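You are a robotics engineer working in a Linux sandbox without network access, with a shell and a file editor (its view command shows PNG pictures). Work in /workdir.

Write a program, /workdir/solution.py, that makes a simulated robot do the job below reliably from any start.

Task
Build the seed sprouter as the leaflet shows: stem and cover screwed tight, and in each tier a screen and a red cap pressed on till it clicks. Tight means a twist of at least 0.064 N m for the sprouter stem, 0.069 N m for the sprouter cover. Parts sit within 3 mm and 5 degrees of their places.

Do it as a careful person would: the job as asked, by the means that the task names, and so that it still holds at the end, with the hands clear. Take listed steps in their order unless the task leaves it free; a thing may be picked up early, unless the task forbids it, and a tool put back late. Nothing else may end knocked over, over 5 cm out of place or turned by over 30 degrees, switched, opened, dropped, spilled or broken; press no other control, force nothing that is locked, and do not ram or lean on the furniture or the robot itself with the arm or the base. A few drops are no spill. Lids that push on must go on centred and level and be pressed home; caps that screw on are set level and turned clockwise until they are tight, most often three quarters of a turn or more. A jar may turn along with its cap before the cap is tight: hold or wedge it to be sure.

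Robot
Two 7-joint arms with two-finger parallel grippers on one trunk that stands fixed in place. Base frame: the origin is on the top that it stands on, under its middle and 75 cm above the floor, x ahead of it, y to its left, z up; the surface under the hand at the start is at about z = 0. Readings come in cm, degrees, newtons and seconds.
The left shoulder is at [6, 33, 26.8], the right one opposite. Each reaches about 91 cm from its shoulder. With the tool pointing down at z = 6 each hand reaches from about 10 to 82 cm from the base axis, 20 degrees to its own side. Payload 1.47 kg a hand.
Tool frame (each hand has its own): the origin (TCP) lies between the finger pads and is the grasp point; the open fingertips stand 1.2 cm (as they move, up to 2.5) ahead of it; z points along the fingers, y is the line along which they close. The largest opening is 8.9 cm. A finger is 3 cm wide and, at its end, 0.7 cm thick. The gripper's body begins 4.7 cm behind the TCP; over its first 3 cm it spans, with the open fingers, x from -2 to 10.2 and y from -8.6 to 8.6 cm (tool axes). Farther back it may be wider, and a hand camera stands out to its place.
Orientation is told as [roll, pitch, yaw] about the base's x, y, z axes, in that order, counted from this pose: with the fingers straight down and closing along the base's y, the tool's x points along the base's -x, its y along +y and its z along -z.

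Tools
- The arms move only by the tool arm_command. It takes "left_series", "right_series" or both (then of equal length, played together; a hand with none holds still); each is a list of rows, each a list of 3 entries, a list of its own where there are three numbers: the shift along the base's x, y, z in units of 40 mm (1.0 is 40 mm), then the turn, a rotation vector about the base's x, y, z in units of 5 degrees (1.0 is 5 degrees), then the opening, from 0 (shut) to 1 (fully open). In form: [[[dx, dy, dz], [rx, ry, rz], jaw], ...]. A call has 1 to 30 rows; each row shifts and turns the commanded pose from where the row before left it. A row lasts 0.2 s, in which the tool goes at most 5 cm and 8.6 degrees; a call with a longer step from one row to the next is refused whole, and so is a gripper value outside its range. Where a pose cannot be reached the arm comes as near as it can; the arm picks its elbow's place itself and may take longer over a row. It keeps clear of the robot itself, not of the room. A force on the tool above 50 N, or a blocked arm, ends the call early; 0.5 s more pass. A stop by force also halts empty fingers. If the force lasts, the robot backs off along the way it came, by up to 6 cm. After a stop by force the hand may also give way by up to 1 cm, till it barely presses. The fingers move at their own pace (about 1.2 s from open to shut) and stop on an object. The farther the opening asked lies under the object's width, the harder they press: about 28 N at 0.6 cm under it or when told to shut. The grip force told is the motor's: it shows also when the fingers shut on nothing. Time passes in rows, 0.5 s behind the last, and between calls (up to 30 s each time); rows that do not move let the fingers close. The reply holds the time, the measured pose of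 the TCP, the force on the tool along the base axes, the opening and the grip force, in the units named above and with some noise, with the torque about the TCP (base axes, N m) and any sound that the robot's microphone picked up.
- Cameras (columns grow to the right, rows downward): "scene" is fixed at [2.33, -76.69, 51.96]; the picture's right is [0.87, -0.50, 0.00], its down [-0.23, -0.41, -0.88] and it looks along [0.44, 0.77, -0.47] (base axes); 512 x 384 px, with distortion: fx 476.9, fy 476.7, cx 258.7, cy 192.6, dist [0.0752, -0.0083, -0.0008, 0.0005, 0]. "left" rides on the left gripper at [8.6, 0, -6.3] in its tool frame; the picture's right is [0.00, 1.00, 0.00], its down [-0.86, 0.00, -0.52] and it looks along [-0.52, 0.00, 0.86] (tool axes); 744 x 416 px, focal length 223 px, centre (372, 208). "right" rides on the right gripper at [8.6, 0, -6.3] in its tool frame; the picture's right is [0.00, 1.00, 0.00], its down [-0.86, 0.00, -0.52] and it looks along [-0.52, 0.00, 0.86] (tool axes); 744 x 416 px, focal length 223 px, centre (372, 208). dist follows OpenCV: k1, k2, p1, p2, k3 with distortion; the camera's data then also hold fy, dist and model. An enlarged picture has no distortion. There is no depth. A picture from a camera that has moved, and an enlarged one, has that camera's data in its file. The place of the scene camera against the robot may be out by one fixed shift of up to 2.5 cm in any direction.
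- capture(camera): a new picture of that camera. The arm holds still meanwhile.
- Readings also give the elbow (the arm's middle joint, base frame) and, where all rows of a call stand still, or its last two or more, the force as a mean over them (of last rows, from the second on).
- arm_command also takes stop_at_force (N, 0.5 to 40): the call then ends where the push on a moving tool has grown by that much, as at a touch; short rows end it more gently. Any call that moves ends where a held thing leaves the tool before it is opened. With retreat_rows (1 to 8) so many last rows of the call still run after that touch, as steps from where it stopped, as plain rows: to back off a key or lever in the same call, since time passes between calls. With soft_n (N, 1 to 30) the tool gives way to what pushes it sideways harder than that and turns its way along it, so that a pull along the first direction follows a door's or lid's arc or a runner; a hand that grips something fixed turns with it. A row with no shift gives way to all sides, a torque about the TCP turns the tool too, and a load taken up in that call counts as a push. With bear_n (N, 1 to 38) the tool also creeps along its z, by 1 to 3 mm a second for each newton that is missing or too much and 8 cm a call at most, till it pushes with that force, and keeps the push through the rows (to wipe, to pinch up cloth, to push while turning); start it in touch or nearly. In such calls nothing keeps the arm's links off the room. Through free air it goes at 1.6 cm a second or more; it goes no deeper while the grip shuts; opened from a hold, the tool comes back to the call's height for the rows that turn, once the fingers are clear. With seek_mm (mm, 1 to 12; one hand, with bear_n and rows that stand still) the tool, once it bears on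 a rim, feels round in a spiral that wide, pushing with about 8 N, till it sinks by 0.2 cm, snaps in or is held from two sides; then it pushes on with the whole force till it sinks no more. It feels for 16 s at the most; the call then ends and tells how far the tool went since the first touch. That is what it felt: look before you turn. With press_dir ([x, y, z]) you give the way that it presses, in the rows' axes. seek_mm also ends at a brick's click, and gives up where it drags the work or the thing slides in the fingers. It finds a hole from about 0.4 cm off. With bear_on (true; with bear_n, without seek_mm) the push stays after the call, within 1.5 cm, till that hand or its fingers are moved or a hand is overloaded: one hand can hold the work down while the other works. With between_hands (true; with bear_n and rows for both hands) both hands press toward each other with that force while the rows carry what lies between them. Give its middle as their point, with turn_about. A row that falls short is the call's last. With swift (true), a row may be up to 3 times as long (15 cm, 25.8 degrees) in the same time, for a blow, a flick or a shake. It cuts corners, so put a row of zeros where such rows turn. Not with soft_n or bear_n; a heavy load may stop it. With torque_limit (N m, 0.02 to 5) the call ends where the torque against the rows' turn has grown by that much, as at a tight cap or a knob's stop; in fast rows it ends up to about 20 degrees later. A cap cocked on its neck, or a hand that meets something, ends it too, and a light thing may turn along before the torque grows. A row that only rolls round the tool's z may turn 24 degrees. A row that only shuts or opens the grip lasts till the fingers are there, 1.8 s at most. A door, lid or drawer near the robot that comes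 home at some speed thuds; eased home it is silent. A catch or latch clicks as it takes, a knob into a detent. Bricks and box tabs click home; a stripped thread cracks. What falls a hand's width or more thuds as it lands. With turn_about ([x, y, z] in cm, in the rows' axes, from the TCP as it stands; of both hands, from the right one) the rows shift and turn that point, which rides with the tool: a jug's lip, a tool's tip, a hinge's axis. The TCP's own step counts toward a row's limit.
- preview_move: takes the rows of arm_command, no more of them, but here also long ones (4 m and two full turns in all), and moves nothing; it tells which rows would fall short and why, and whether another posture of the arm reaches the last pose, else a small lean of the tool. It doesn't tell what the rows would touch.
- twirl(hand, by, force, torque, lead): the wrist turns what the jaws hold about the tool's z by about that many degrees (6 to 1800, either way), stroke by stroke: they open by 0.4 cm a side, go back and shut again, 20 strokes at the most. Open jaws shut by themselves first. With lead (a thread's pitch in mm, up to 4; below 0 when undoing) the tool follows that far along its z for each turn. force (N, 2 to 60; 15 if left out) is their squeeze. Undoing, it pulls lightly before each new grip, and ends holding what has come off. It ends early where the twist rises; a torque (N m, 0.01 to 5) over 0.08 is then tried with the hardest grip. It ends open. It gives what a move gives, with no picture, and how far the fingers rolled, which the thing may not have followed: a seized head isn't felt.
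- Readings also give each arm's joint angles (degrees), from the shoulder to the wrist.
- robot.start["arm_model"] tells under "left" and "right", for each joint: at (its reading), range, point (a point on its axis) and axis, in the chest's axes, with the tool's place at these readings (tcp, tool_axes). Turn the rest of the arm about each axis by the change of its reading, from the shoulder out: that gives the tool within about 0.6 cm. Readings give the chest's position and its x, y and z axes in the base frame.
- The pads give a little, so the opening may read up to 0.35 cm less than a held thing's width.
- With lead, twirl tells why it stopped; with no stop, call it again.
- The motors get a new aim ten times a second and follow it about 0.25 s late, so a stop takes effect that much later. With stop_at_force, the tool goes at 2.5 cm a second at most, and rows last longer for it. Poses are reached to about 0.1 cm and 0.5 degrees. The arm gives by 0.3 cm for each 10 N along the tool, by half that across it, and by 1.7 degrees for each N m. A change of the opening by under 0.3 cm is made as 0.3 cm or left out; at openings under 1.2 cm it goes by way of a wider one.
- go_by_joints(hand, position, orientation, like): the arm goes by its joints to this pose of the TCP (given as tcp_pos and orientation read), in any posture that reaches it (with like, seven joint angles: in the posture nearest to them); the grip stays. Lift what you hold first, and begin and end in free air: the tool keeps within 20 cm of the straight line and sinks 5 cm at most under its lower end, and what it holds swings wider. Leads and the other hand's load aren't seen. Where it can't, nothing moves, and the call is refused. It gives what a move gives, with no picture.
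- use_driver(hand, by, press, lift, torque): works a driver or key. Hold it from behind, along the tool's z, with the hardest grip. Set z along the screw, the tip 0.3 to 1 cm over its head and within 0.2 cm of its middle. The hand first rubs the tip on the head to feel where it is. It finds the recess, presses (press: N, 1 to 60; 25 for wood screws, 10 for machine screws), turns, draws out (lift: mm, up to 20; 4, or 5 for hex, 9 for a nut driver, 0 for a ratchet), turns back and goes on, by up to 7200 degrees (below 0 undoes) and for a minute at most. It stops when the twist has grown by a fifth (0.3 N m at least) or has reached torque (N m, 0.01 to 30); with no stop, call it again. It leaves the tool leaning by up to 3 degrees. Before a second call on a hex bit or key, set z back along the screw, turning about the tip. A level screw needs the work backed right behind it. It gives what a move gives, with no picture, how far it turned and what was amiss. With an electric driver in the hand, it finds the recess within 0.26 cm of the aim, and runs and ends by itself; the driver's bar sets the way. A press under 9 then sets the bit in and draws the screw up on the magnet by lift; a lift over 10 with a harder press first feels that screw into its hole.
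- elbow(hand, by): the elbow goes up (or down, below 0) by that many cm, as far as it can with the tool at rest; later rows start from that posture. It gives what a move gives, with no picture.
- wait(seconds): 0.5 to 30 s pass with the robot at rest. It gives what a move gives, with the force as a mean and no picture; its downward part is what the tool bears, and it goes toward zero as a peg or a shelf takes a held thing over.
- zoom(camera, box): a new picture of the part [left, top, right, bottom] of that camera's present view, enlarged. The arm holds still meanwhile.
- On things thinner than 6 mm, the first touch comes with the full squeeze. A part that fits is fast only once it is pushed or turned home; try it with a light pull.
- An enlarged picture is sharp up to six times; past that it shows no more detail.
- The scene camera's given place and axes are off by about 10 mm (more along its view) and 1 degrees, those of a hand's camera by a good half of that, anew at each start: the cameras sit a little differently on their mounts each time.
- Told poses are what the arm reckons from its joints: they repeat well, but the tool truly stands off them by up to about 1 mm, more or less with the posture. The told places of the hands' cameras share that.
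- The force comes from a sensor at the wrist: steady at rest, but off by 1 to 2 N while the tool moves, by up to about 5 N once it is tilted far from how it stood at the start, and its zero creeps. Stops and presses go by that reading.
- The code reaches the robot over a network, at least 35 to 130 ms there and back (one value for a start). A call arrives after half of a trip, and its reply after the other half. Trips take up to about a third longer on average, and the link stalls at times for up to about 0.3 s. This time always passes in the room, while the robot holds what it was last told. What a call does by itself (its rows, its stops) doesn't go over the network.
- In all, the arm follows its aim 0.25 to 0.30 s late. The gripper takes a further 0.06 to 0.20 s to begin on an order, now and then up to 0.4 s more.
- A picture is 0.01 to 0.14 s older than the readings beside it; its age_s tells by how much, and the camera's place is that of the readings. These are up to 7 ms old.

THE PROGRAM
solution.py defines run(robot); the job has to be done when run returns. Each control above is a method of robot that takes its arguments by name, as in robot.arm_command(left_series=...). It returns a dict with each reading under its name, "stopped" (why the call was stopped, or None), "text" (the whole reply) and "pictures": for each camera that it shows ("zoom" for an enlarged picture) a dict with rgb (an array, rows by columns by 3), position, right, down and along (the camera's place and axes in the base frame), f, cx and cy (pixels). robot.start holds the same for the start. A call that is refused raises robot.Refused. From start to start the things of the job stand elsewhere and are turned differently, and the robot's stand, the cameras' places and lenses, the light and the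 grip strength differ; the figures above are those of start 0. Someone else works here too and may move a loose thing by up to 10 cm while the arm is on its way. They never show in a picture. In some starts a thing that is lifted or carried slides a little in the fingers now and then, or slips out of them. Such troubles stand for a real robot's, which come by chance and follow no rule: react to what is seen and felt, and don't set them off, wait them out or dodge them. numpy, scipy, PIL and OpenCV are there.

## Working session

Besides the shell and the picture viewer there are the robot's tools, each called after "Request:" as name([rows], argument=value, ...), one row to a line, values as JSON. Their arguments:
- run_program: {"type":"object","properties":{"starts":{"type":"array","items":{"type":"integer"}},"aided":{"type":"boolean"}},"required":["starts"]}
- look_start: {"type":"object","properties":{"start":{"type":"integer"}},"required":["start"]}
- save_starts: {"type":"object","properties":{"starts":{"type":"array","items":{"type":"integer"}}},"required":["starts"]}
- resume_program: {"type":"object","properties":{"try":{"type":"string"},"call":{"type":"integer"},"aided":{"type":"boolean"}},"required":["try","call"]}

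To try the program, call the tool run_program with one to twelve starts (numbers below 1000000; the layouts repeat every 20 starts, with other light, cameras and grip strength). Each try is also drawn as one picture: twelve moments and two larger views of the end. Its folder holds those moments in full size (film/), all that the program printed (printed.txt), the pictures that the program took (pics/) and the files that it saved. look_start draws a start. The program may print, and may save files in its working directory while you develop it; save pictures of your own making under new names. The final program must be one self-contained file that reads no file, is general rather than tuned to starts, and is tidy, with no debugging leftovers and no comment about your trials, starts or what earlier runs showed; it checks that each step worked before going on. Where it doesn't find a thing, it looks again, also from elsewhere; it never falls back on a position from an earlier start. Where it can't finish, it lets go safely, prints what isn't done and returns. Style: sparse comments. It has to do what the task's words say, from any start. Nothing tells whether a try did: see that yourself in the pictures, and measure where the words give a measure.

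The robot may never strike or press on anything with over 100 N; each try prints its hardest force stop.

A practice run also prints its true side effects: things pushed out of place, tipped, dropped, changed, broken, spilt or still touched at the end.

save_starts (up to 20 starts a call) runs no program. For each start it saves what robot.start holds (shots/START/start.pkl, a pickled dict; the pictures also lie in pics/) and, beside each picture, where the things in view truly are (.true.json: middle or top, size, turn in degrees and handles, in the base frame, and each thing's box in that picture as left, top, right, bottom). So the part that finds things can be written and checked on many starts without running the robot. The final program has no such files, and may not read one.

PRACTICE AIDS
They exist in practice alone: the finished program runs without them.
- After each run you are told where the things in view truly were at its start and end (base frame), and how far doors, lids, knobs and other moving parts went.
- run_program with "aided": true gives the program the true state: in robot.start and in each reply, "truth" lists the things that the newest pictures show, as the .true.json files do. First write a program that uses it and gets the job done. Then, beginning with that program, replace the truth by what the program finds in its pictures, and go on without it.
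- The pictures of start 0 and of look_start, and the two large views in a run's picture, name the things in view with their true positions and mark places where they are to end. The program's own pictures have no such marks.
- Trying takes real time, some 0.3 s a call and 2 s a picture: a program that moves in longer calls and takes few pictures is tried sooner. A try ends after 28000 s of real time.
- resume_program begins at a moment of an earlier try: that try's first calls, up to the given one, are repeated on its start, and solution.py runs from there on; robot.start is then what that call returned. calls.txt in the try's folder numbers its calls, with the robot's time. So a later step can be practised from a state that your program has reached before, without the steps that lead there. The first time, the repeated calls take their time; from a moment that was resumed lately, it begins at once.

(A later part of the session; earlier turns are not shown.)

```bash
cd /workdir && ls && wc -l src/*.py && cat dev/build.sh && cat src/a_geom.py src/b_vision.py
```

```text
dev
dev.txt
pics
runs
shots
solution.py
src
start0
  103 src/a_geom.py
  254 src/b_vision.py
  295 src/c_find.py
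  231 src/d_arm.py
   85 src/e_bench.py
  583 src/f_job.py
 1551 total
#!/bin/bash
cd /workdir
cat src/*.py > solution.py
if [ "$1" != final ]; then cat dev/z_dev.py >> solution.py; fi
python3 -m pyflakes solution.py 2>/dev/null; python3 -c "exec(open('solution.py').read())" && wc -l solution.py
"""Builds the seed sprouter: stem, three times tier, screen and cap, then the cover.

Lengths are in cm and angles in degrees. Poses are 4 x 4 matrices. A part's z is its axis, its
origin the middle of its lower end, and its x points to its spigot or to the hole for it.
"""
import cv2
import numpy as np
from numpy.linalg import inv, norm
from scipy.optimize import least_squares
from scipy.spatial.transform import Rotation

SIDES = {"left": 1, "right": -1}
DOWN = np.diag([-1.0, 1.0, -1.0])
UP = np.array([0.0, 0.0, 1.0])


def spin(vector):
    return Rotation.from_rotvec(vector, degrees=True).as_matrix()


def rotvec(matrix):
    return Rotation.from_matrix(matrix).as_rotvec(degrees=True)


def frame(position=(0, 0, 0), axes=np.eye(3)):
    pose = np.eye(4)
    pose[:3, :3], pose[:3, 3] = axes, position
    return pose


def apply(pose, points):
    return np.asarray(points) @ pose[:3, :3].T + pose[:3, 3]


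def shifted(pose, by):
    return frame(by) @ pose


def raised(pose, by):
    return shifted(pose, UP * by)


def turned(pose, angle):
    return pose @ frame(axes=spin(UP * angle))


def pointing(yaw, tilt=0.0):
    """Tool axes, fingers down; the camera lies toward yaw + 180 and a tilt raises it."""
    return spin(UP * yaw) @ spin([0, tilt, 0]) @ DOWN


def wrap(angle):
    return (angle + 180) % 360 - 180


def bearing(vector):
    return np.degrees(np.arctan2(vector[1], vector[0]))


def heading(angle):
    return np.array([np.cos(np.radians(angle)), np.sin(np.radians(angle)), 0.0])


def unit(vector):
    return vector / np.maximum(norm(vector, axis=-1, keepdims=True), 1e-9)


def swing(axis):
    """The shortest rotation vector that takes the vertical to this axis."""
    cross = np.cross(UP, axis) + [1e-12, 0, 0]
    return cross / norm(cross) * np.degrees(np.arctan2(norm(cross), axis[2]))


def lean(pose):
    return norm(swing(pose[:3, 2]))


def apart(a, b):
    return norm(a[:2, 3] - b[:2, 3])


def circle(r, z, count=24):
    angle = np.arange(count) * 2 * np.pi / count
    return np.c_[r * np.cos(angle), r * np.sin(angle), np.full(count, z)]


def between(a, b, share):
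    turn = rotvec(b[:3, :3] @ a[:3, :3].T)
    return frame(a[:3, 3] + share * (b - a)[:3, 3], spin(share * turn) @ a[:3, :3])


def difference(a, b):
    """How far two poses lie apart, in cm and in degrees."""
    return norm((b - a)[:3, 3]), norm(rotvec(b[:3, :3] @ a[:3, :3].T))


def crossing(*lines):
    """Where lines, each through two points, come closest, and by how much they miss each other."""
    across = [np.eye(3) - np.outer(unit(b - a), unit(b - a)) for a, b in lines]
    point = np.linalg.solve(sum(across), sum(m @ a for m, (a, _) in zip(across, lines)))
    return point, sum(norm(m @ (a - point)) for m, (a, _) in zip(across, lines))


class Shape:
    """A turned part: circular edges (r, z), outer walls (r, z0, z1), opaque rings (r0, r1, z0, z1)."""

    def __init__(self, circles, walls=(), rings=()):
        self.circles, self.walls, self.rings = list(circles), list(walls), list(rings)
        self.radius = max(r for r, _ in self.circles)
        self.height = max(z for _, z in self.circles)

    def carrying(self, other, z):
        return Shape(self.circles + [(r, a + z) for r, a in other.circles],
                     self.walls + [(r, a + z, b + z) for r, a, b in other.walls],
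                     self.rings + [(r, s, a + z, b + z) for r, s, a, b in other.rings])

    def surface(self):
        """Points on the part and straight below it."""
        loops = self.circles + [(r, top) for r0, r1, _, top in self.rings for r in np.arange(r1, max(r0, 0), -0.7)]
        return np.concatenate([circle(r, z, int(8 + 12 * r)) for r, top in loops for z in np.arange(top, -0.01, -1)])

    def outline(self, eye):
        """Short strokes, nine points each, along the edges that show from eye."""
        along = np.linspace(-0.45, 0.45, 9)
        strokes = []
        for r, z in self.circles:
            count = int(14 + 7 * r)
            angle = (np.arange(count)[:, None] + along) * 2 * np.pi / count
            strokes.append(np.stack([r * np.cos(angle), r * np.sin(angle), z + 0 * angle], -1))
        for r, low, high in self.walls:
            if norm(eye[:2]) > 1.5 * r:
                count = int(4 + 2 * (high - low))
                z = low + (np.arange(count)[:, None] + 0.5 + along) * (high - low) / count
                for side in (-1, 1):
                    graze = bearing(eye) + side * np.degrees(np.arccos(r / norm(eye[:2])))
                    strokes.append(r * heading(graze) + z[..., None] * UP)
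        strokes = np.concatenate(strokes)
        middle = strokes[:, 4]
        ray = middle[:, None] + unit(eye - middle)[:, None] * np.arange(0.12, 14, 0.12)[:, None]
        r, z = norm(ray[..., :2], axis=-1), ray[..., 2]
        for r0, r1, z0, z1 in self.rings:
            hit = (r > r0 + 0.02) & (r < r1 - 0.02) & (z > z0 + 0.02) & (z < z1 - 0.02)
            keep = ~hit.any(1)
            strokes, r, z = strokes[keep], r[keep], z[keep]
        return strokes


BASE = Shape([(6.5, 2.8), (6.29, 3.0), (5.08, 3.0), (4.69, 1.38), (1.2, 3.0), (1.6, 1.3), (6.5, 1.59), (6.5, 2.06)],
             rings=[(-1, 6.5, 0, 1.3), (5.0, 6.5, 0, 2.8), (5.08, 6.3, 0, 3.0), (-1, 1.2, 0, 3.0),
                    (-1, 0.3, 0, 4.2)])
STEM = Shape([(0.7, 0.13), (0.7, 8.72), (0.49, 9.0), (0.3, 10.1), (0.2, 10.2)], [(0.7, 0.2, 8.6), (0.3, 9.1, 10.0)],
             [(-1, 0.7, 0, 8.7), (-1, 0.5, 0, 9.0), (-1, 0.3, 0, 10.1)])
TIER = Shape([(5.5, 3.0), (5.245, 3.0), (5.25, 0.28), (5.5, 0.1), (1.2, 2.84), (0.75, 3.0), (1.2, 0.3)])
SCREEN = Shape([(4.98, 0.3), (1.63, 2.17), (1.27, 2.18), (1.64, 0.3)],
               rings=[(1.27, 4.98, 0, 0.3), (1.27, 1.63, 0, 2.17)])
COVER = Shape([(5.6, 0.3), (1.48, 2.82), (1.2, 3.1), (1.48, 1.65)],
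              rings=[(-1, 5.6, 0, 0.3), (-1, 1.48, 1.65, 2.82), (-1, 1.2, 0, 3.1)])
CAP = Shape([(0.8, 0.0), (0.47, 0.0), (0.8, 1.8), (0.6, 2.0)], [(0.8, 0.1, 1.7)],
            [(-1, 0.8, 0, 1.8), (-1, 0.68, 0, 2.0)])

CAMERA = frame([8.6, 0, -6.3], np.array([[0, 1, 0], [-0.856, 0, -0.517], [-0.517, 0, 0.856]]).T)
FOCAL, PICTURE = 222.8, np.array([744, 416])
WIDEST = 8.9


def finger_reach(opening):
    return 2.5 - 1.3 * max(0, (opening - 3.5) / (WIDEST - 3.5)) ** 1.7


def finger_boxes(opening):
    """The pads, their backs and the knuckles, as low and high corners in the tool frame."""
    half, tip = opening / 2, finger_reach(opening)
    boxes = []
    for x, thick, z0, z1 in ((1.55, 0.7, tip - 3.9, tip), (1.1, 1.4, -4.7, tip - 1.4), (1.7, 3.2, -4.7, tip - 3.6)):
        boxes += [[(-x, half, z0), (x, half + thick, z1)], [(-x, -half - thick, z0), (x, -half, z1)]]
    return np.array(boxes + [[(-2.1, -6, -12), (2.9, 6, -4.7)]])


class View:
    """A picture from a hand camera, with the tool's pose and the camera's mount."""

    def __init__(self, picture, tool, mount, opening):
        self.rgb = picture["rgb"].astype(np.float32)
        self.smooth = cv2.GaussianBlur(self.rgb, (0, 0), 0.8)
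        self.f, self.centre = picture["f"], np.array([picture["cx"], picture["cy"]]) - 0.5
        self.size = np.array(self.rgb.shape[1::-1])
        self.tool, self.mount, self.opening = tool, mount, opening

    @property
    def eye(self):
        return self.tool @ self.mount

    def project(self, points):
        local = apply(inv(self.eye), points)
        return local[..., :2] / np.maximum(local[..., 2:], 0.1) * self.f + self.centre

    def on_level(self, pixel, z):
        eye = self.eye
        ray = eye[:3, :3] @ np.r_[(np.asarray(pixel) - self.centre) / self.f, 1]
        return eye[:3, 3] + ray * (z - eye[2, 3]) / min(ray[2], -1e-3)

    def scale(self, point):
        return self.f / max(apply(inv(self.eye), point)[2], 1.0)

    def sample(self, pixels):
        grid = pixels.reshape(-1, pixels.shape[-2], 2).astype(np.float32)
        colours = cv2.remap(self.smooth, grid, None, cv2.INTER_LINEAR, borderMode=cv2.BORDER_REPLICATE)
        return colours.reshape(pixels.shape[:-1] + (3,))

    def colours(self, points):
        return self.sample(self.project(points))

    def shows(self, points, margin=0.06):
        """Which points lie in the picture and not behind the gripper."""
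        pixels = self.project(points)
        seen = ((pixels > 3) & (pixels < self.size - 4)).all(-1)
        start = self.mount[:3, 3]
        step = apply(inv(self.tool), points) - start + 1e-9
        for low, high in finger_boxes(self.opening):
            a, b = (low - margin - start) / step, (high + margin - start) / step
            enter, leave = np.minimum(a, b).max(-1), np.maximum(a, b).min(-1)
            seen &= (enter > leave) | (enter > 1)
        return seen


class Edges:
    """The edges that a view shows near a posed shape's outline: up to four across each stroke."""

    def __init__(self, view, shape, pose, reach):
        self.view = view
        strokes = apply(pose, shape.outline(apply(inv(pose), view.eye[:3, 3])))
        self.total = len(strokes)
        strokes = strokes[view.shows(strokes).all(1)]
        self.points = strokes[:, 4]
        self.offset = self.weight = np.zeros((0, 4))
        self.pixels = self.normal = np.zeros((0, 2))
        if not len(strokes):
            return
        pixels = view.project(strokes)
        normal = unit(np.gradient(pixels, axis=1))[..., ::-1] * [1, -1]
        self.pixels, self.normal = pixels[:, 4], normal[:, 4]
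        steps = np.arange(-np.ceil(reach) - 1.5, np.ceil(reach) + 1.6, 0.5)
        profile = view.sample(pixels[:, :, None] + normal[:, :, None] * steps[:, None]).mean(1)
        slope = norm(profile[:, 4:] - profile[:, :-4], axis=-1) / 2
        grain = min(2 * np.percentile(slope, 15), 0.8)
        before, here, after = slope[:, :-2], slope[:, 1:-1], slope[:, 2:]
        strength = np.where((here > before) & (here >= after), np.maximum(here - grain, 0), 0)
        offset = steps[3:-3] + 0.25 * (before - after) / np.minimum(before + after - 2 * here, -1e-6)
        best = np.argsort(-strength, axis=1)[:, :4]
        strength = np.take_along_axis(strength, best, 1)
        self.offset, self.weight = np.take_along_axis(offset, best, 1), strength / (strength + 2)

    def jacobian(self, pivot):
        """Pixels across each stroke for a shift (cm) and a turn (degrees) about the pivot."""
        eye = self.view.eye
        local = apply(inv(eye), self.points)
        depth = local[:, 2:]
        pull = np.c_[self.normal, -(self.normal * local[:, :2]).sum(1, keepdims=True) / depth]
        pull = pull * self.view.f / depth @ eye[:3, :3].T
        return np.c_[pull, np.radians(np.cross(self.points - pivot, pull))]

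    def matched(self, blur=1.2):
        fit = self.weight * np.exp(-0.5 * (self.offset / blur) ** 2)
        best = fit.argmax(1)[:, None]
        return np.take_along_axis(self.offset, best, 1)[:, 0], np.take_along_axis(fit, best, 1)[:, 0]


def freedom(shift, turn=(0, 0, 0), axes=np.eye(3)):
    """The spread that a fit may use: shifts along these axes and turns about them."""
    return np.kron(np.eye(2), axes) * np.r_[shift, turn]


def best_step(jacobian, offset, weight, start, spread):
    """The pose step, in units of its prior spread, that puts most strokes on an edge."""
    rng = np.random.default_rng(0)
    size = len(start)
    jacobian, offset, weight = (a.astype(np.float32) for a in (jacobian, offset, weight))

    def fits(steps, blur):
        miss = (steps.astype(np.float32) @ jacobian.T)[..., None] - offset
        return weight * np.exp(-0.5 * np.minimum(miss / np.float32(blur), 8) ** 2)

    def score(steps, blur):
        return fits(steps, blur).max(-1).sum(-1) - 0.5 * ((steps + start) ** 2).sum(-1)

    def polish(step, blur):
        for blur in (2 * blur, 1.5 * blur, blur, blur, blur):
            fit = fits(step[None], blur)[0]
            pick = np.arange(len(fit)), fit.argmax(1)
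            gain = jacobian.T * fit[pick] / blur ** 2
            step = np.linalg.solve(gain @ jacobian + np.eye(size), gain @ offset[pick] - start)
        return step

    steps = np.zeros((1, size))
    if spread:
        steps = rng.normal(size=(1200, size)) * spread
        for _ in range(5):
            blur = max(1.0, 0.3 * (steps @ jacobian.T).std(0).mean())
            steps = steps[np.argsort(-score(steps, blur))[:30]]
            kick = np.linalg.cholesky(np.cov(steps.T) + 1e-6 * np.eye(size))
            kept = steps
            steps = np.r_[kept, np.repeat(kept, 15, 0) + rng.normal(size=(450, size)) @ kick.T * 0.5]
        steps = np.r_[kept[:8], np.zeros((1, size))]
    steps = np.array([polish(step, 0.8) for step in steps])
    return steps[score(steps, 0.8).argmax()]


def fit(views, shape, guess, spread):
    """Moves a shape onto its edges in the views. Gives its pose and the share of it that matches."""
    pose, state = guess, np.zeros(6)
    centre = UP * shape.height / 2
    for search in (1.0, 0.2, 0, 0):
        pivot = apply(pose, centre)
        size = norm(spread[:3], axis=0).max() + 0.5 * np.radians(norm(spread[3:], axis=0).max()) * shape.height
        edges = [Edges(v, shape, pose, 3 + 2.2 * search * size * v.scale(pivot)) for v in views]
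        if sum(len(e.points) for e in edges) < 12:
            return pose, 0.0
        step = best_step(np.concatenate([e.jacobian(pivot) for e in edges]) @ spread,
                         np.concatenate([e.offset for e in edges]),
                         np.concatenate([e.weight for e in edges]), state, search)
        state += step
        move = spread @ step
        pose = frame(pivot + move[:3], spin(move[3:])) @ shifted(pose, -pivot)
    match = np.concatenate([Edges(v, shape, pose, 3).matched()[1] for v in views])
    return pose, float(match.sum() / max(len(match), 12))


def solve_mount(views, poses, level):
    """The camera's mount from the poses, in several views, of the base at this level. Also the base and the misfit."""
    seen = [inv(view.eye) @ pose @ frame(2.5 * UP) for view, pose in zip(views, poses)]

    def mount(x):
        return views[0].mount @ frame(x[:3], spin(x[3:6]))

    def misses(x):
        placed = [view.tool @ mount(x) @ pose for view, pose in zip(views, seen)]
        return np.concatenate([np.r_[(p[:3, 3] - x[6:]) / 0.04, swing(p[:3, 2])[:2] / 0.15] for p in placed]
                              + [x[:6] / 0.7, [(x[8] - 2.5 - level) / 0.03]])

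    result = least_squares(misses, np.r_[np.zeros(6), apply(poses[0], 2.5 * UP)])
    return mount(result.x), frame(result.x[6:] - 2.5 * UP), np.sqrt(np.mean(result.fun ** 2))


def calibrate(views, base, level):
    """The camera's mount and the base's pose, refined in turn from views of the base. None if they don't agree."""
    for reach in (1.2, 0.7, 0.2):
        fits = [(view,) + fit([view], BASE, base, freedom([reach] * 3, (1, 1, 0))) for view in views]
        floor = max([0.4] + [0.7 * match for _, _, match in fits])
        fits = [(view, pose) for view, pose, match in fits if match > floor]
        if not fits:
            return None
        mount, base, misfit = solve_mount(*zip(*fits), level)
        for view in views:
            view.mount = mount
    return (mount, base) if len(fits) > 3 and misfit < 3 else None
```

```bash
cd /workdir && cat src/c_find.py src/d_arm.py
```

```text
SHAPES = {"base": BASE, "stem": STEM, "tier": TIER, "screen": SCREEN, "cap": CAP, "cover": COVER}
DISCS = ["base", "tier", "screen", "cover"]
BOARD_TOP, BOARD_TRIM = 0.9, 1.05
SPIGOT_RADIUS, SPIGOT_TOP = 3.6, 1.6
ON_CHAMFER = 135
CELL = 0.125
AREA = np.stack(np.meshgrid(np.arange(8, 66, CELL), np.arange(-44, 44, CELL), [0.0], indexing="ij"), -1)[:, :, 0]


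def redness(rgb):
    r, g, b = np.moveaxis(rgb, -1, 0)
    return (r - g - np.abs(g - b)) / (r + 20)


def greenness(rgb):
    return (rgb[..., 1] - rgb[..., ::2].max(-1)) / (rgb[..., 1] + 20)


def whiteness(rgb):
    return rgb.min(-1) / 255


def top_view(view, z):
    """The work area at one height, seen from straight above, and where it shows."""
    shown = view.shows(AREA[::4, ::4] + z * UP, 0.2).astype(np.uint8)
    shown = cv2.resize(cv2.erode(shown, np.ones((3, 3))), AREA.shape[1::-1], interpolation=cv2.INTER_NEAREST)
    return view.colours(AREA + z * UP), shown > 0


def peaks(score, floor, count):
    top = (score >= cv2.dilate(score, np.ones((17, 17)))) & (score > floor)
    return AREA[top][np.argsort(-score[top])[:count]]


class Board:
    """The blue board's rectangle, and the zone behind it where the leaflet leans."""

    def __init__(self, views):
        blue, shown = 0, 1e-3
        for view in views:
            rgb, seen = top_view(view, BOARD_TOP)
            blue = blue + seen * (rgb[..., 2] > 0.85 * rgb[..., :2].max(-1)) * (rgb[..., 0] < rgb[..., 1])
            shown = shown + seen
        blue = blue / shown
        rows = self.longest(blue.mean(1) > 0.3 * blue.mean(1).max())
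        columns = self.longest(blue[rows[0]:rows[1] + 1].mean(0) > 0.1)
        self.low = AREA[rows[0], columns[0], :2] - BOARD_TRIM
        self.high = AREA[rows[1], columns[1], :2] + BOARD_TRIM

    @staticmethod
    def longest(flags):
        ends = np.flatnonzero(np.diff(np.r_[0, flags, 0])).reshape(-1, 2)
        return ends[np.diff(ends).argmax()] - [0, 1] if len(ends) else (0, 0)

    def outside(self, points):
        return np.maximum(self.low - points[..., :2], points[..., :2] - self.high).max(-1)

    def level(self, point):
        return BOARD_TOP * (self.outside(point) < 0)

    def before_leaflet(self, points):
        ahead = (self.high[0] + 2.5 - points[..., 0]) * 0.92 + 0.39 * points[..., 2]
        return np.maximum(np.maximum(ahead, np.abs(points[..., 1]) - 27), points[..., 2] - 28)

    def resting(self, point, radius):
        """Poses that a disc may lie in here: flat, or tipped over the board's near or far edge."""
        poses = [frame(point * [1, 1, 0] + self.level(point) * UP)]
        for over, way in ((self.low[0] - point[0], -1), (point[0] - self.high[0], 1)):
            if -0.7 < over < radius:
                angle = np.arctan2(BOARD_TOP, radius + over)
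                poses.append(frame([point[0], point[1], radius * np.sin(angle)], spin([0, way * np.degrees(angle), 0])))
        return poses


def on_table(spot, board):
    return board.before_leaflet(spot) > 0.5 and 11 < spot[0] < 65 and abs(spot[1]) < 42


def ring_scores(view, z, radii):
    """How well a circular edge of each radius fits round each spot of the work area."""
    rgb, shown = top_view(view, z)
    gx, gy = (cv2.Sobel(rgb, cv2.CV_32F, *order) / 8 for order in ((0, 1), (1, 0)))
    power = (gx ** 2 + gy ** 2).sum(-1)
    damp = shown / (power + 4 * np.median(power) + 0.1)
    cosine, sine = (gx ** 2 - gy ** 2).sum(-1) * damp, 2 * (gx * gy).sum(-1) * damp
    offsets = np.arange(-7, 7.01, CELL)
    plane = offsets[:, None] + 1j * offsets
    for radius in radii:
        ring = np.exp(-0.5 * ((np.abs(plane) - radius) / 0.13) ** 2)
        ring = ring / ring.sum() * np.exp(2j * np.angle(plane))
        yield (cv2.filter2D(cosine.astype(np.float32), -1, ring.real, borderType=cv2.BORDER_CONSTANT)
               + cv2.filter2D(sine.astype(np.float32), -1, ring.imag, borderType=cv2.BORDER_CONSTANT))


def looks_like(view, kind, pose):
    """Whether the colours at this pose are those of the kind of part."""
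    def colours(r, z):
        points = apply(pose, circle(r, z))
        return view.colours(points)[view.shows(points)]

    plate, outer = colours(3.8, 0.4), colours(5.7, 3.0)
    if len(plate) < 10:
        return False
    green = np.mean(greenness(plate) > 0.08)
    if kind == "screen":
        return green > 0.6
    if kind == "base":
        return len(outer) > 8 and np.mean((outer[:, 0] > outer[:, 2]) & (whiteness(outer) > 0.4)) > 0.45
    knob = colours(0.6, 3.1)
    knob = len(knob) > 0 and np.median(greenness(knob)) > 0.08
    return green < 0.3 and knob == (kind == "cover")


def best_fit(views, shape, guesses, spread):
    return max((fit(views, shape, guess, spread) for guess in guesses), key=lambda found: found[1])


def find_discs(view, board):
    screen, cover, floor = ring_scores(view, 0.9, (4.98, 5.6, 5.35))
    base, rim = ring_scores(view, 3.7, (6.5, 5.37))
    scores = {"base": base, "screen": screen, "cover": cover,
              "tier": (rim + cv2.dilate(floor, np.ones((5, 5)))) / 2}
    for kind, score in scores.items():
        for spot in peaks(score, 0.12, 6):
            guesses = board.resting(spot, SHAPES[kind].radius)
            if on_table(spot, board) and looks_like(view, kind, guesses[0]):
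                pose, match = best_fit([view], SHAPES[kind], guesses, freedom((0.35, 0.35, 0.3), (1.5, 1.5, 0)))
                yield kind, pose, match


def lying(middle, direction, shape, angle=90):
    """The pose of a rod that is tipped by this angle, with its upper end toward this bearing."""
    return frame(middle, spin(UP * direction) @ spin([0, angle, 0])) @ frame(-UP * shape.height / 2)


def is_lying(pose):
    return 30 < lean(pose) < 150


def middle_of(pose, shape):
    return apply(pose, UP * shape.height / 2)


def red_spots(view, z):
    """Middles of red patches of about a cap's size, taken to lie at this height. Glare may make them pale."""
    found = []
    for floor in (0.33, 0.18):
        mask = cv2.morphologyEx((redness(view.smooth) > floor).astype(np.uint8), cv2.MORPH_CLOSE, np.ones((3, 3)))
        _, _, stats, middles = cv2.connectedComponentsWithStats(mask)
        for area, pixel in zip(stats[1:, cv2.CC_STAT_AREA], middles[1:]):
            scale = view.scale(view.on_level(pixel, z))
            if 1.2 < area / scale ** 2 < 6.5 and all(norm(pixel - other) > scale for other in found):
                found.append(pixel)
    return found


def find_caps(view, board):
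    for pixel in red_spots(view, 1.2):
        spot = view.on_level(pixel, 0.8 + board.level(view.on_level(pixel, 1.2)))
        if on_table(spot, board) and view.shows(spot + circle(1.2, 0)).all():
            yield "cap", lying(spot, 0, CAP), float(redness(view.colours(spot + circle(0.4, 0))).mean())


def bar_score(white, direction, length):
    """How much whiter a bar of the stem's width is than the ground on either side of it."""
    offsets = np.arange(-5, 5.01, CELL)
    plane = (offsets[:, None] + 1j * offsets) * np.exp(-1j * np.radians(direction))
    means = []
    for side in (0, -1.3, 1.3):
        strip = ((np.abs(plane.real) < length / 2) & (np.abs(plane.imag - side) < 0.3)).astype(np.float32)
        means.append(cv2.filter2D(white, -1, strip / strip.sum()))
    return means[0] - np.maximum(means[1], means[2])


def find_standing_stem(views, board):
    spots = AREA[::2, ::2]
    scores = []
    for view in views:
        across = np.cross(unit((spots - view.eye[:3, 3]) * [1, 1, 0]), UP)
        score = 0
        for z in np.arange(1.5, 9.6, 1.0):
            middle, left, right = (whiteness(view.colours(spots + z * UP + s * across)) for s in (0, -1.15, 1.15))
            score = score + np.clip(middle - np.maximum(left, right), -0.1, 0.15) / 9
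        scores.append(np.where(view.shows(spots) & view.shows(spots + 10 * UP), score, 1))
    score = np.min(scores, axis=0) * ((np.array(scores) < 1).sum(0) > 1) * (board.before_leaflet(spots) > 1)
    score = cv2.GaussianBlur(cv2.resize(score.astype(np.float32), AREA.shape[1::-1]), (0, 0), 1)
    for spot in peaks(score, 0.02, 4):
        guess = frame(spot + board.level(spot) * UP)
        fits = [fit([view], STEM, guess, freedom((0.25, 0.25, 0.1), (0.3, 0.3, 0)))
                for view in views if view.shows(np.array([spot, spot + 10 * UP])).all()]
        if fits:
            yield "stem", max(fits, key=lambda found: found[1])[0], np.mean([match for _, match in fits])


def find_lying_stem(view, board):
    rgb, shown = top_view(view, 1.3)
    directions = np.arange(0, 180, 7.5)
    scores = np.array([bar_score(whiteness(rgb), direction, 8.5) for direction in directions])
    for spot in peaks(scores.max(0) * shown * (board.before_leaflet(AREA) > 0), 0.06, 3):
        row, column = np.round((spot - AREA[0, 0])[:2] / CELL).astype(int)
        direction = directions[scores[:, row, column].argmax()]
        guesses = [lying(spot + 0.6 * heading(way) + (board.level(spot) + 0.7) * UP, way, STEM)
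                   for way in (direction, direction + 180)]
        yield ("stem",) + best_fit([view], STEM, guesses, freedom((0.5, 0.5, 0.3), (2, 2, 3)))


def behind_stack(view, point, base, height):
    sight = np.linspace(point, view.eye[:3, 3], 80) - base[:3, 3]
    return np.any((norm(sight[:, :2], axis=1) < 5) & (sight[:, 2] < height))


def find_stack(views, shape, known, others):
    """Where the stack stands: where it stood, unless its shape fits clearly better at another of these poses."""
    def rating(base):
        matches = [fit([view], shape, base, freedom((0.3, 0.3, 0.1), (0.3, 0.3, 0)))[1]
                   for view in views if view.shows(apply(base, circle(4, 3))).mean() > 0.9]
        return np.mean(matches or 0) + 0.05 * (base is known)

    others = [base for base in others if apart(base, known) > 0.7][:3]
    return max([known] + others, key=rating) if others else known


def find_parts(views, board, base, stack):
    """The base with the stack's shape on it, and the loose parts by kind, the surest first."""
    parts = {kind: [] for kind in SHAPES}

    def collect(found, floor, gap, rivals):
        for kind, pose, match in sorted(found, key=lambda item: -item[2]):
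            if match > floor and all(apart(pose, other) > gap for rival in rivals for other in parts[rival]):
                parts[kind].append(pose)

    discs = [found for view in views for found in find_discs(view, board)]
    collect([found for found in discs if found[0] == "base"], 0.33, 1, ["base"])
    base = find_stack(views, stack, base, [board.resting(pose[:3, 3], 0)[0] for pose in parts["base"]])
    parts["base"] = [base]
    collect([found for found in discs if found[0] != "base"], 0.33, 5, DISCS)
    collect([found for view in views for found in find_caps(view, board)
             if not behind_stack(view, middle_of(found[1], CAP), base, stack.height)], 0, 1.2, ["cap"])
    if stack.height < STEM.height:
        collect(find_standing_stem(views, board), 0.55, 5, DISCS + ["stem"])
        if not parts["stem"]:
            collect([found for view in views for found in find_lying_stem(view, board)], 0.5, 2, ["stem"])
    del parts["base"]
    return base, {kind: [pose for pose in poses if apart(pose, base) > 6.5 or is_lying(pose)]
                  for kind, poses in parts.items()}


def spigot_score(view, tops):
    """High where a small white ring with a dark bore lies."""
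    bore, ring = (view.colours(tops[:, None] + circle(r, 0, 12)).mean(-1) for r in (0.09, 0.27))
    return (np.sort(ring, 1)[:, :8].mean(1) - bore.mean(1)) / (ring.mean(1) + 30) * view.shows(tops)


def hole_score(view, middles):
    """High where a round gap lies in the green plate, which glare may bleach."""
    inner, rim, outer = (view.colours(middles[:, None] + circle(r, 0)) for r in (0.42, 0.52, 0.64))
    greener = np.clip(greenness(outer) - greenness(inner), -0.1, 0.4).mean(1)
    edge = np.maximum(norm(outer - inner, axis=-1), norm(outer + inner - 2 * rim, axis=-1))
    contrast = np.percentile(edge / (norm(outer + inner, axis=-1) / 2 + 30), 40, axis=1)
    return (greener + contrast) * (np.median(greenness(inner), axis=1) < 0.15) * view.shows(middles)


def find_mark(view, kind, pose, within=180, floor=0.05):
    """Turns a tier's or screen's pose so that its x points to the spigot or hole. None if unseen."""
    angles = np.arange(-within, within, 0.5)
    ring = SPIGOT_RADIUS * np.array([heading(angle) for angle in angles])
    scorer, z = (spigot_score, SPIGOT_TOP) if kind == "tier" else (hole_score, 0.3)
    score = scorer(view, apply(pose, ring + z * UP))
    best = angles[score.argmax()]
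    off = wrap(angles - best)
    if score.max() < score[np.abs(off) > 15].max(initial=0) + floor:
        return None
    weight = np.maximum(score - 0.6 * score.max(), 0) * (np.abs(off) < 8)
    return turned(pose, best + np.average(off, weights=weight))


def locate_cap(views, near, reach=2.5):
    """The pose of a cap that two views show within reach of this point, at about its height, or None."""
    rays = [[(view.eye[:3, 3], view.on_level(pixel, near[2])) for pixel in red_spots(view, near[2])] for view in views]
    middles = [crossing(first, second) for first in rays[0] for second in rays[1]]
    middles = [middle for middle, miss in middles
               if miss < 0.6 and norm((middle - near)[:2]) < reach and -1.5 < middle[2] - near[2] < 3]
    if not middles:
        return None
    middle = min(middles, key=lambda middle: norm(middle - near))
    spread = freedom((0.08, 0.08, 0.15), (0, 0, 9))
    fits = [fit(views, CAP, lying(middle, direction, CAP), spread) for direction in range(0, 360, 30)]
    fits += [fit(views, CAP, lying(middle - lower * UP, 0, CAP, angle), freedom((0.08, 0.08, 0.15), (1, 1, 0)))
             for angle in (0, 180) for lower in (0, 0.7)]
    if max(match for _, match in fits) < 0.6:
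        fits += [fit(views, CAP, lying(middle, direction, CAP, ON_CHAMFER), spread) for direction in range(0, 360, 30)]
    pose, match = max(fits, key=lambda found: found[1])
    return pose if match > 0.35 else None


TRAVEL_HEIGHT = 23.0
WRIST = 24.7
BUMP = 7
ROLL_LIMIT, HOLD_DOWN = 135, 8
FIRM_TWIST, FULL_TWIST = 0.09, 0.135
PUSHES, GIVE = (14, 24, 32, 39, 44, 47, 47, 47, 60), np.array([0.028, 0.028, 0.047])


class Trouble(Exception):
    """Something went wrong that a fresh look and another try may mend."""


def camera_side(tool):
    return bearing(tool[:3, 1]) + 90


class Arm:
    """One arm with its hand and camera. aim is the pose that it was last told to take."""

    def __init__(self, robot, name, readings):
        self.robot, self.name, self.side, self.readings = robot, name, SIDES[name], readings
        self.shoulder = np.add(robot.start["arm_model"][name]["point"][0], robot.start["chest position"])
        self.aim, self.opening = self.pose, WIDEST
        self.mount = frame(apply(inv(self.pose), robot.start["pictures"][name]["position"]), CAMERA[:3, :3])
        self.parked, self.load, self.fastened = False, None, False
        self.out_of_reach = []

    def reading(self, name):
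        return np.array(self.readings[f"{self.name}_{name}"])

    @property
    def pose(self):
        axes = Rotation.from_euler("xyz", self.reading("orientation"), degrees=True).as_matrix()
        return frame(self.reading("tcp_pos"), axes @ DOWN)

    @property
    def width(self):
        return float(self.reading("grip_width"))

    def call(self, control, **arguments):
        try:
            reply = getattr(self.robot, control)(**arguments)
        except self.robot.Refused as refusal:
            raise Trouble(f"{control} was refused: {refusal}")
        self.readings.update(reply)
        sounds = " ".join(line for line in reply["text"].splitlines() if line.startswith("heard"))
        self.fastened |= "snap" in sounds or "click" in sounds
        return reply

    def posture(self, tool):
        """The wrist's bearing and distance from the shoulder, and the hand's roll against the arm."""
        wrist = tool[:3, 3] - WRIST * tool[:3, 2] - self.shoulder
        return bearing(wrist), wrist, wrap(camera_side(tool) - bearing(wrist))

    def ease(self, tool):
        """1 where the arm takes this pose with room to spare, 0 at the limit of its reach."""
        if any(apart(tool, pose) < 6 and difference(tool, pose)[1] < 35 for pose in self.out_of_reach):
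            return -1
        _, wrist, roll = self.posture(tool)
        tip_camera_wrist = apply(tool, [(0, 0, 0), CAMERA[:3, 3], (0, 0, -WRIST)])[:, :2]
        own, other = (norm(tip_camera_wrist - self.shoulder[:2] * [1, side], axis=1) for side in (1, -1))
        gaps = np.r_[own - (13.5, 9.5, 19.5 if tool[2, 3] < 20 else 15), other - (20, 17, 22),
                     tip_camera_wrist[:2, 0] - (11, 5)]
        return min((158 - abs(roll)) / 40, gaps.min() / 6, (64 - norm(wrist)) / 8, 1)

    def play(self, poses, **options):
        rows = [[((b - a)[:3, 3] / 4).tolist(), (rotvec(b[:3, :3] @ a[:3, :3].T) / 5).tolist(), self.opening / WIDEST]
                for a, b in zip([self.aim] + poses, poses)]
        reply = self.call("arm_command", **{self.name + "_series": rows}, **options)
        self.aim, self.parked = self.pose if reply["stopped"] else poses[-1], False
        return reply["stopped"]

    def move(self, goal, step=4.0, touch=None):
        """Goes straight to a pose, step cm a row. Tells whether a push of touch newtons ended the move."""
        start = self.aim
        distance, angle = difference(start, goal)
        count = int(max(distance / step, angle / 6)) + 1
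        path = [between(start, goal, (i + 1) / count) for i in range(count)] + [goal]
        for first in range(0, len(path), 30):
            stopped = self.play(path[first:first + 30], **({"stop_at_force": touch} if touch else {}))
            if stopped and "as much as was asked" in stopped:
                line = (goal - start)[:3, 3]
                self.aim = between(start, goal, (self.pose - start)[:3, 3] @ line / (line @ line + 1e-9))
                return True
            if stopped and touch and "force on the tool" in stopped:
                return True
            if stopped:
                raise Trouble(stopped)
        if not touch:
            self.check_arrival()
        return False

    def check_arrival(self):
        distance, angle = difference(self.pose, self.aim)
        if distance > 0.7 or angle > 3:
            self.out_of_reach.append(self.aim)
            self.aim = self.pose
            raise Trouble(f"the {self.name} arm fell short of its aim")

    def approach(self, goal, step=0.5, allowance=0.0):
        """Goes gently to a pose. A touch is a fault, except within the allowance of it."""
        if not self.move(goal, step, BUMP):
            self.check_arrival()
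        elif difference(self.aim, goal)[0] < allowance:
            self.move(raised(self.aim, 0.15))
        else:
            raise Trouble(f"the {self.name} hand met something on its way")

    def rise(self):
        if self.aim[2, 3] < TRAVEL_HEIGHT - 0.5:
            self.move(raised(self.aim, TRAVEL_HEIGHT - self.aim[2, 3]), 2.5)

    def travel(self, goal):
        """Goes over everything on the table, and ends at the goal or high above it."""
        self.rise()
        goal = raised(goal, max(TRAVEL_HEIGHT - goal[2, 3], 0))
        try:
            self.swing_to(goal)
        except Trouble:
            self.out_of_reach.append(goal)
            self.swing_to(frame([38, 22 * self.side, 30], pointing(180 - 20 * self.side)))
            self.swing_to(goal)
            self.out_of_reach.pop()

    def swing_to(self, goal):
        azimuth, _, roll = self.posture(goal)
        angles = Rotation.from_matrix(goal[:3, :3] @ DOWN).as_euler("xyz", degrees=True)
        like = [-self.side * float(azimuth), -10, 0, 110, 0, 80, self.side * float(roll)]
        stopped = self.call("go_by_joints", hand=self.name, position=goal[:3, 3].tolist(),
                            orientation=angles.tolist(), like=like)["stopped"]
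        self.aim, self.parked = self.pose if stopped else goal, False
        if stopped:
            raise Trouble(stopped)
        self.check_arrival()

    def park(self):
        if not self.parked:
            self.travel(frame([25, 55 * self.side, 35], pointing(-90 * self.side)))
            self.parked = True

    def grip(self, opening):
        if opening != self.opening:
            self.opening = opening
            self.play([self.aim])
        return self.width

    def release(self, opening):
        self.load = None
        self.grip(opening)

    def seek(self):
        """Feels round for the hole under the held part."""
        self.play([self.aim] * 6, bear_n=8, seek_mm=3, press_dir=[0, 0, -1])
        self.aim = raised(self.pose, -0.25)

    def relax(self, zero):
        """Gives way to a push from the side, which would turn the held part as it is let go."""
        push = (self.reading("contact_force") - zero) * [1, 1, 0]
        if norm(push) > 1.2:
            self.move(shifted(self.aim, push * GIVE))

    def press(self):
        """Pushes down ever harder till something clicks, and steers so that the push stays straight."""
        start = self.aim
        for force in PUSHES:
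            goal = shifted(self.aim, (self.reading("contact_force") - force * UP) * GIVE)
            if self.play([between(self.aim, goal, 0.5)] + [goal] * 4):
                return
            if self.fastened:
                break
        self.move(start, 0.6)

    def roll_back(self, position):
        """Sets the open hand upright at this position, and rolls it back for a new stroke."""
        self.move(frame(position, pointing(camera_side(self.aim) + 180)))
        turn = self.posture(self.aim)[2] - ROLL_LIMIT
        self.play([turned(self.aim, angle) for angle in np.r_[np.linspace(0, turn, int(abs(turn) / 20) + 2), turn]])
        self.aim = frame(self.pose[:3, 3], self.aim[:3, :3])

    def screw(self, angles, **options):
        """Turns the held part clockwise and bears on it, which keeps the base from turning along."""
        stopped = self.play([turned(self.aim, angle) for angle in angles], bear_n=HOLD_DOWN, **options)
        if not stopped:
            self.aim = raised(self.aim, self.pose[2, 3] - GIVE[2] * HOLD_DOWN - self.aim[2, 3])
        elif "torque" not in stopped:
            raise Trouble(stopped)
        return bool(stopped)

    def spin_down(self):
        """One quick stroke. Tells whether the twist has begun to rise."""
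        angle = np.clip(self.posture(self.aim)[2] + ROLL_LIMIT, 1, 238)
        return self.screw(np.r_[np.linspace(0, angle, int(angle / 8.6) + 2), angle], torque_limit=0.045)

    def tighten(self, zero):
        """Turns on in small steps. Tells whether the twist, read at rest, has got well above what is asked."""
        firm = 0
        for count in range(30):
            step = 1.2 if firm else 3
            self.screw([step / 2] + [step] * 3)
            twist = self.reading("torque")[2] - zero
            firm += twist > FIRM_TWIST
            if twist > FULL_TWIST or firm > 13:
                return True
            if count > 2 and twist < 0.03:
                break
        return False

    def zoom(self, box):
        picture = self.call("zoom", camera=self.name, box=[int(edge) for edge in box])["pictures"]["zoom"]
        axes = np.transpose([picture[axis] for axis in ("right", "down", "along")]) @ inv(CAMERA[:3, :3])
        tool = frame(self.reading("tcp_pos"), Rotation.from_matrix(axes).as_matrix())
        return View(picture, tool, self.mount, self.width)

    def look(self, pose, shape, margin=1.0):
        """An enlarged view of a shape at this pose."""
        points = apply(pose, np.concatenate([circle(r + margin, z + up * margin)
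                                             for r, z in shape.circles for up in (-0.5, 0.5)]))
        local = apply(inv(self.pose @ self.mount), points)
        pixels = np.clip(local[:, :2] / np.maximum(local[:, 2:], 1) * FOCAL + PICTURE / 2, 0, PICTURE)
        half = np.maximum(np.ptp(pixels, axis=0) / 2, 35)
        middle = np.clip((pixels.min(0) + pixels.max(0)) / 2, half, PICTURE - half)
        return self.zoom(np.r_[middle - half, middle + half])

    def viewpoint(self, point, side, tilt=22, off=0, height=TRAVEL_HEIGHT):
        """The tool's pose, camera toward this side, from which the point lies off the picture's middle."""
        tool = frame(UP * height, pointing(side + 180, tilt))
        eye = tool @ self.mount
        ray = tool[:3, :3] @ spin([0, off, 0]) @ self.mount[:3, 2]
        return shifted(tool, point - eye[:3, 3] - ray * (point[2] - eye[2, 3]) / ray[2])
```

```bash
cd /workdir && cat src/e_bench.py
```

```text
SEQUENCE = ["stem"] + ["tier", "screen", "cap"] * 3 + ["cover"]
TIER_PITCH, STEM_TOP = 3.0, 13.2
SEATS = {"stem": 3.0, "tier": 3.0, "screen": 3.3, "cap": 3.6, "cover": 3.0}
TO_ROBOT = 180


def hand_boxes(opening):
    """The fingers, the camera, its bracket and the wrist."""
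    return np.r_[finger_boxes(opening), [[(7, -2.5, -9), (10.2, 2.5, -4.7)], [(2, -2, -14), (10.2, 2, -8)],
                                         [(-5.5, -5, -30), (5, 5, -9)]]]


def room(tool, opening, points):
    """The least gap between the hand and these points."""
    local = apply(inv(tool), points)
    local = local[(np.abs(local[:, :2]) < 13).all(1)]
    return min(np.maximum(low - local, local - high).max(1).min(initial=3) for low, high in hand_boxes(opening))


def pinches(tool, opening, points):
    """Whether one of these points lies between the fingers."""
    return (np.abs(apply(inv(tool), points)) < [1.3, opening / 2, finger_reach(opening)]).all(1).any()


class Bench:
    """What is known of the table: the board, the loose parts and the stack on the base."""

    def __init__(self, board, base):
        self.board, self.base = board, base
        self.parts = {}
        self.stack = []
        self.facing = TO_ROBOT

    @property
    def level(self):
        return self.stack.count("cap")

    def wanted(self, kind):
        return SEQUENCE.count(kind) - self.stack.count(kind)

    def take(self, kind):
        """Takes the loose part of this kind that lies nearest to the base off the list."""
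        poses = self.parts[kind]
        if not poses:
            raise Trouble(f"no loose {kind} was found")
        return poses.pop(int(np.argmin([apart(pose, self.base) for pose in poses[:self.wanted(kind)]])))

    def seat(self, kind):
        return SEATS[kind] + TIER_PITCH * self.level

    def place(self, kind):
        """Where the next part of this kind belongs."""
        facing = self.facing if kind in ("screen", "cap") else TO_ROBOT
        offset = SPIGOT_RADIUS * heading(facing) * (kind == "cap")
        return frame(self.base[:3, 3] + offset + UP * self.seat(kind), spin(UP * facing))

    def stack_shape(self):
        shape = BASE.carrying(STEM, SEATS["stem"]) if self.stack else BASE
        for kind, part in (("tier", TIER), ("screen", SCREEN)):
            if kind in self.stack:
                shape = shape.carrying(part, SEATS[kind] + TIER_PITCH * (self.stack.count(kind) - 1))
        return shape

    def obstacles(self, floor):
        """Points on all that stands higher than the floor: parts, stack, spigot, robot, peg, leaflet and board."""
        low, high = self.board.low, self.board.high
        points = [apply(self.base, self.stack_shape().surface())]
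        points += [apply(pose, SHAPES[kind].surface()) for kind, poses in self.parts.items() for pose in poses]
        if self.stack.count("tier") > self.level:
            points += [apply(self.place("cap"), circle(0.3, z, 8)) for z in (0.5, 1.0)]
        points += [circle(7.5, z, 40) + [6, 33 * side, 0] for z in range(30) for side in (-1, 1)]
        points += [circle(0.3, z, 8) + [(low[0] + high[0]) / 2 + 9.5, 0, 0] for z in (1.3, 2.1)]
        points.append([(high[0] + 2.5 + 0.42 * z, y, z) for y in range(-26, 40) for z in range(28 if y < 19 else 8)])
        top = np.mgrid[low[0]:high[0]:75j, low[1]:high[1]:150j, BOARD_TOP:BOARD_TOP:1j].reshape(3, -1).T
        points = np.concatenate(points + [top[self.board.outside(top) > -2]])
        return points[points[:, 2] > floor + 0.45]

    def free_spots(self):
        """Spots on the board with the gap round each."""
        low, high = self.board.low + 6, self.board.high - 6
        spots = np.mgrid[low[0]:high[0]:7j, low[1]:high[1]:21j, BOARD_TOP:BOARD_TOP:1j].reshape(3, -1).T
        points = self.obstacles(0.6)
        return [(spot, norm(points[:, :2] - spot[:2], axis=1).min()) for spot in spots]
```

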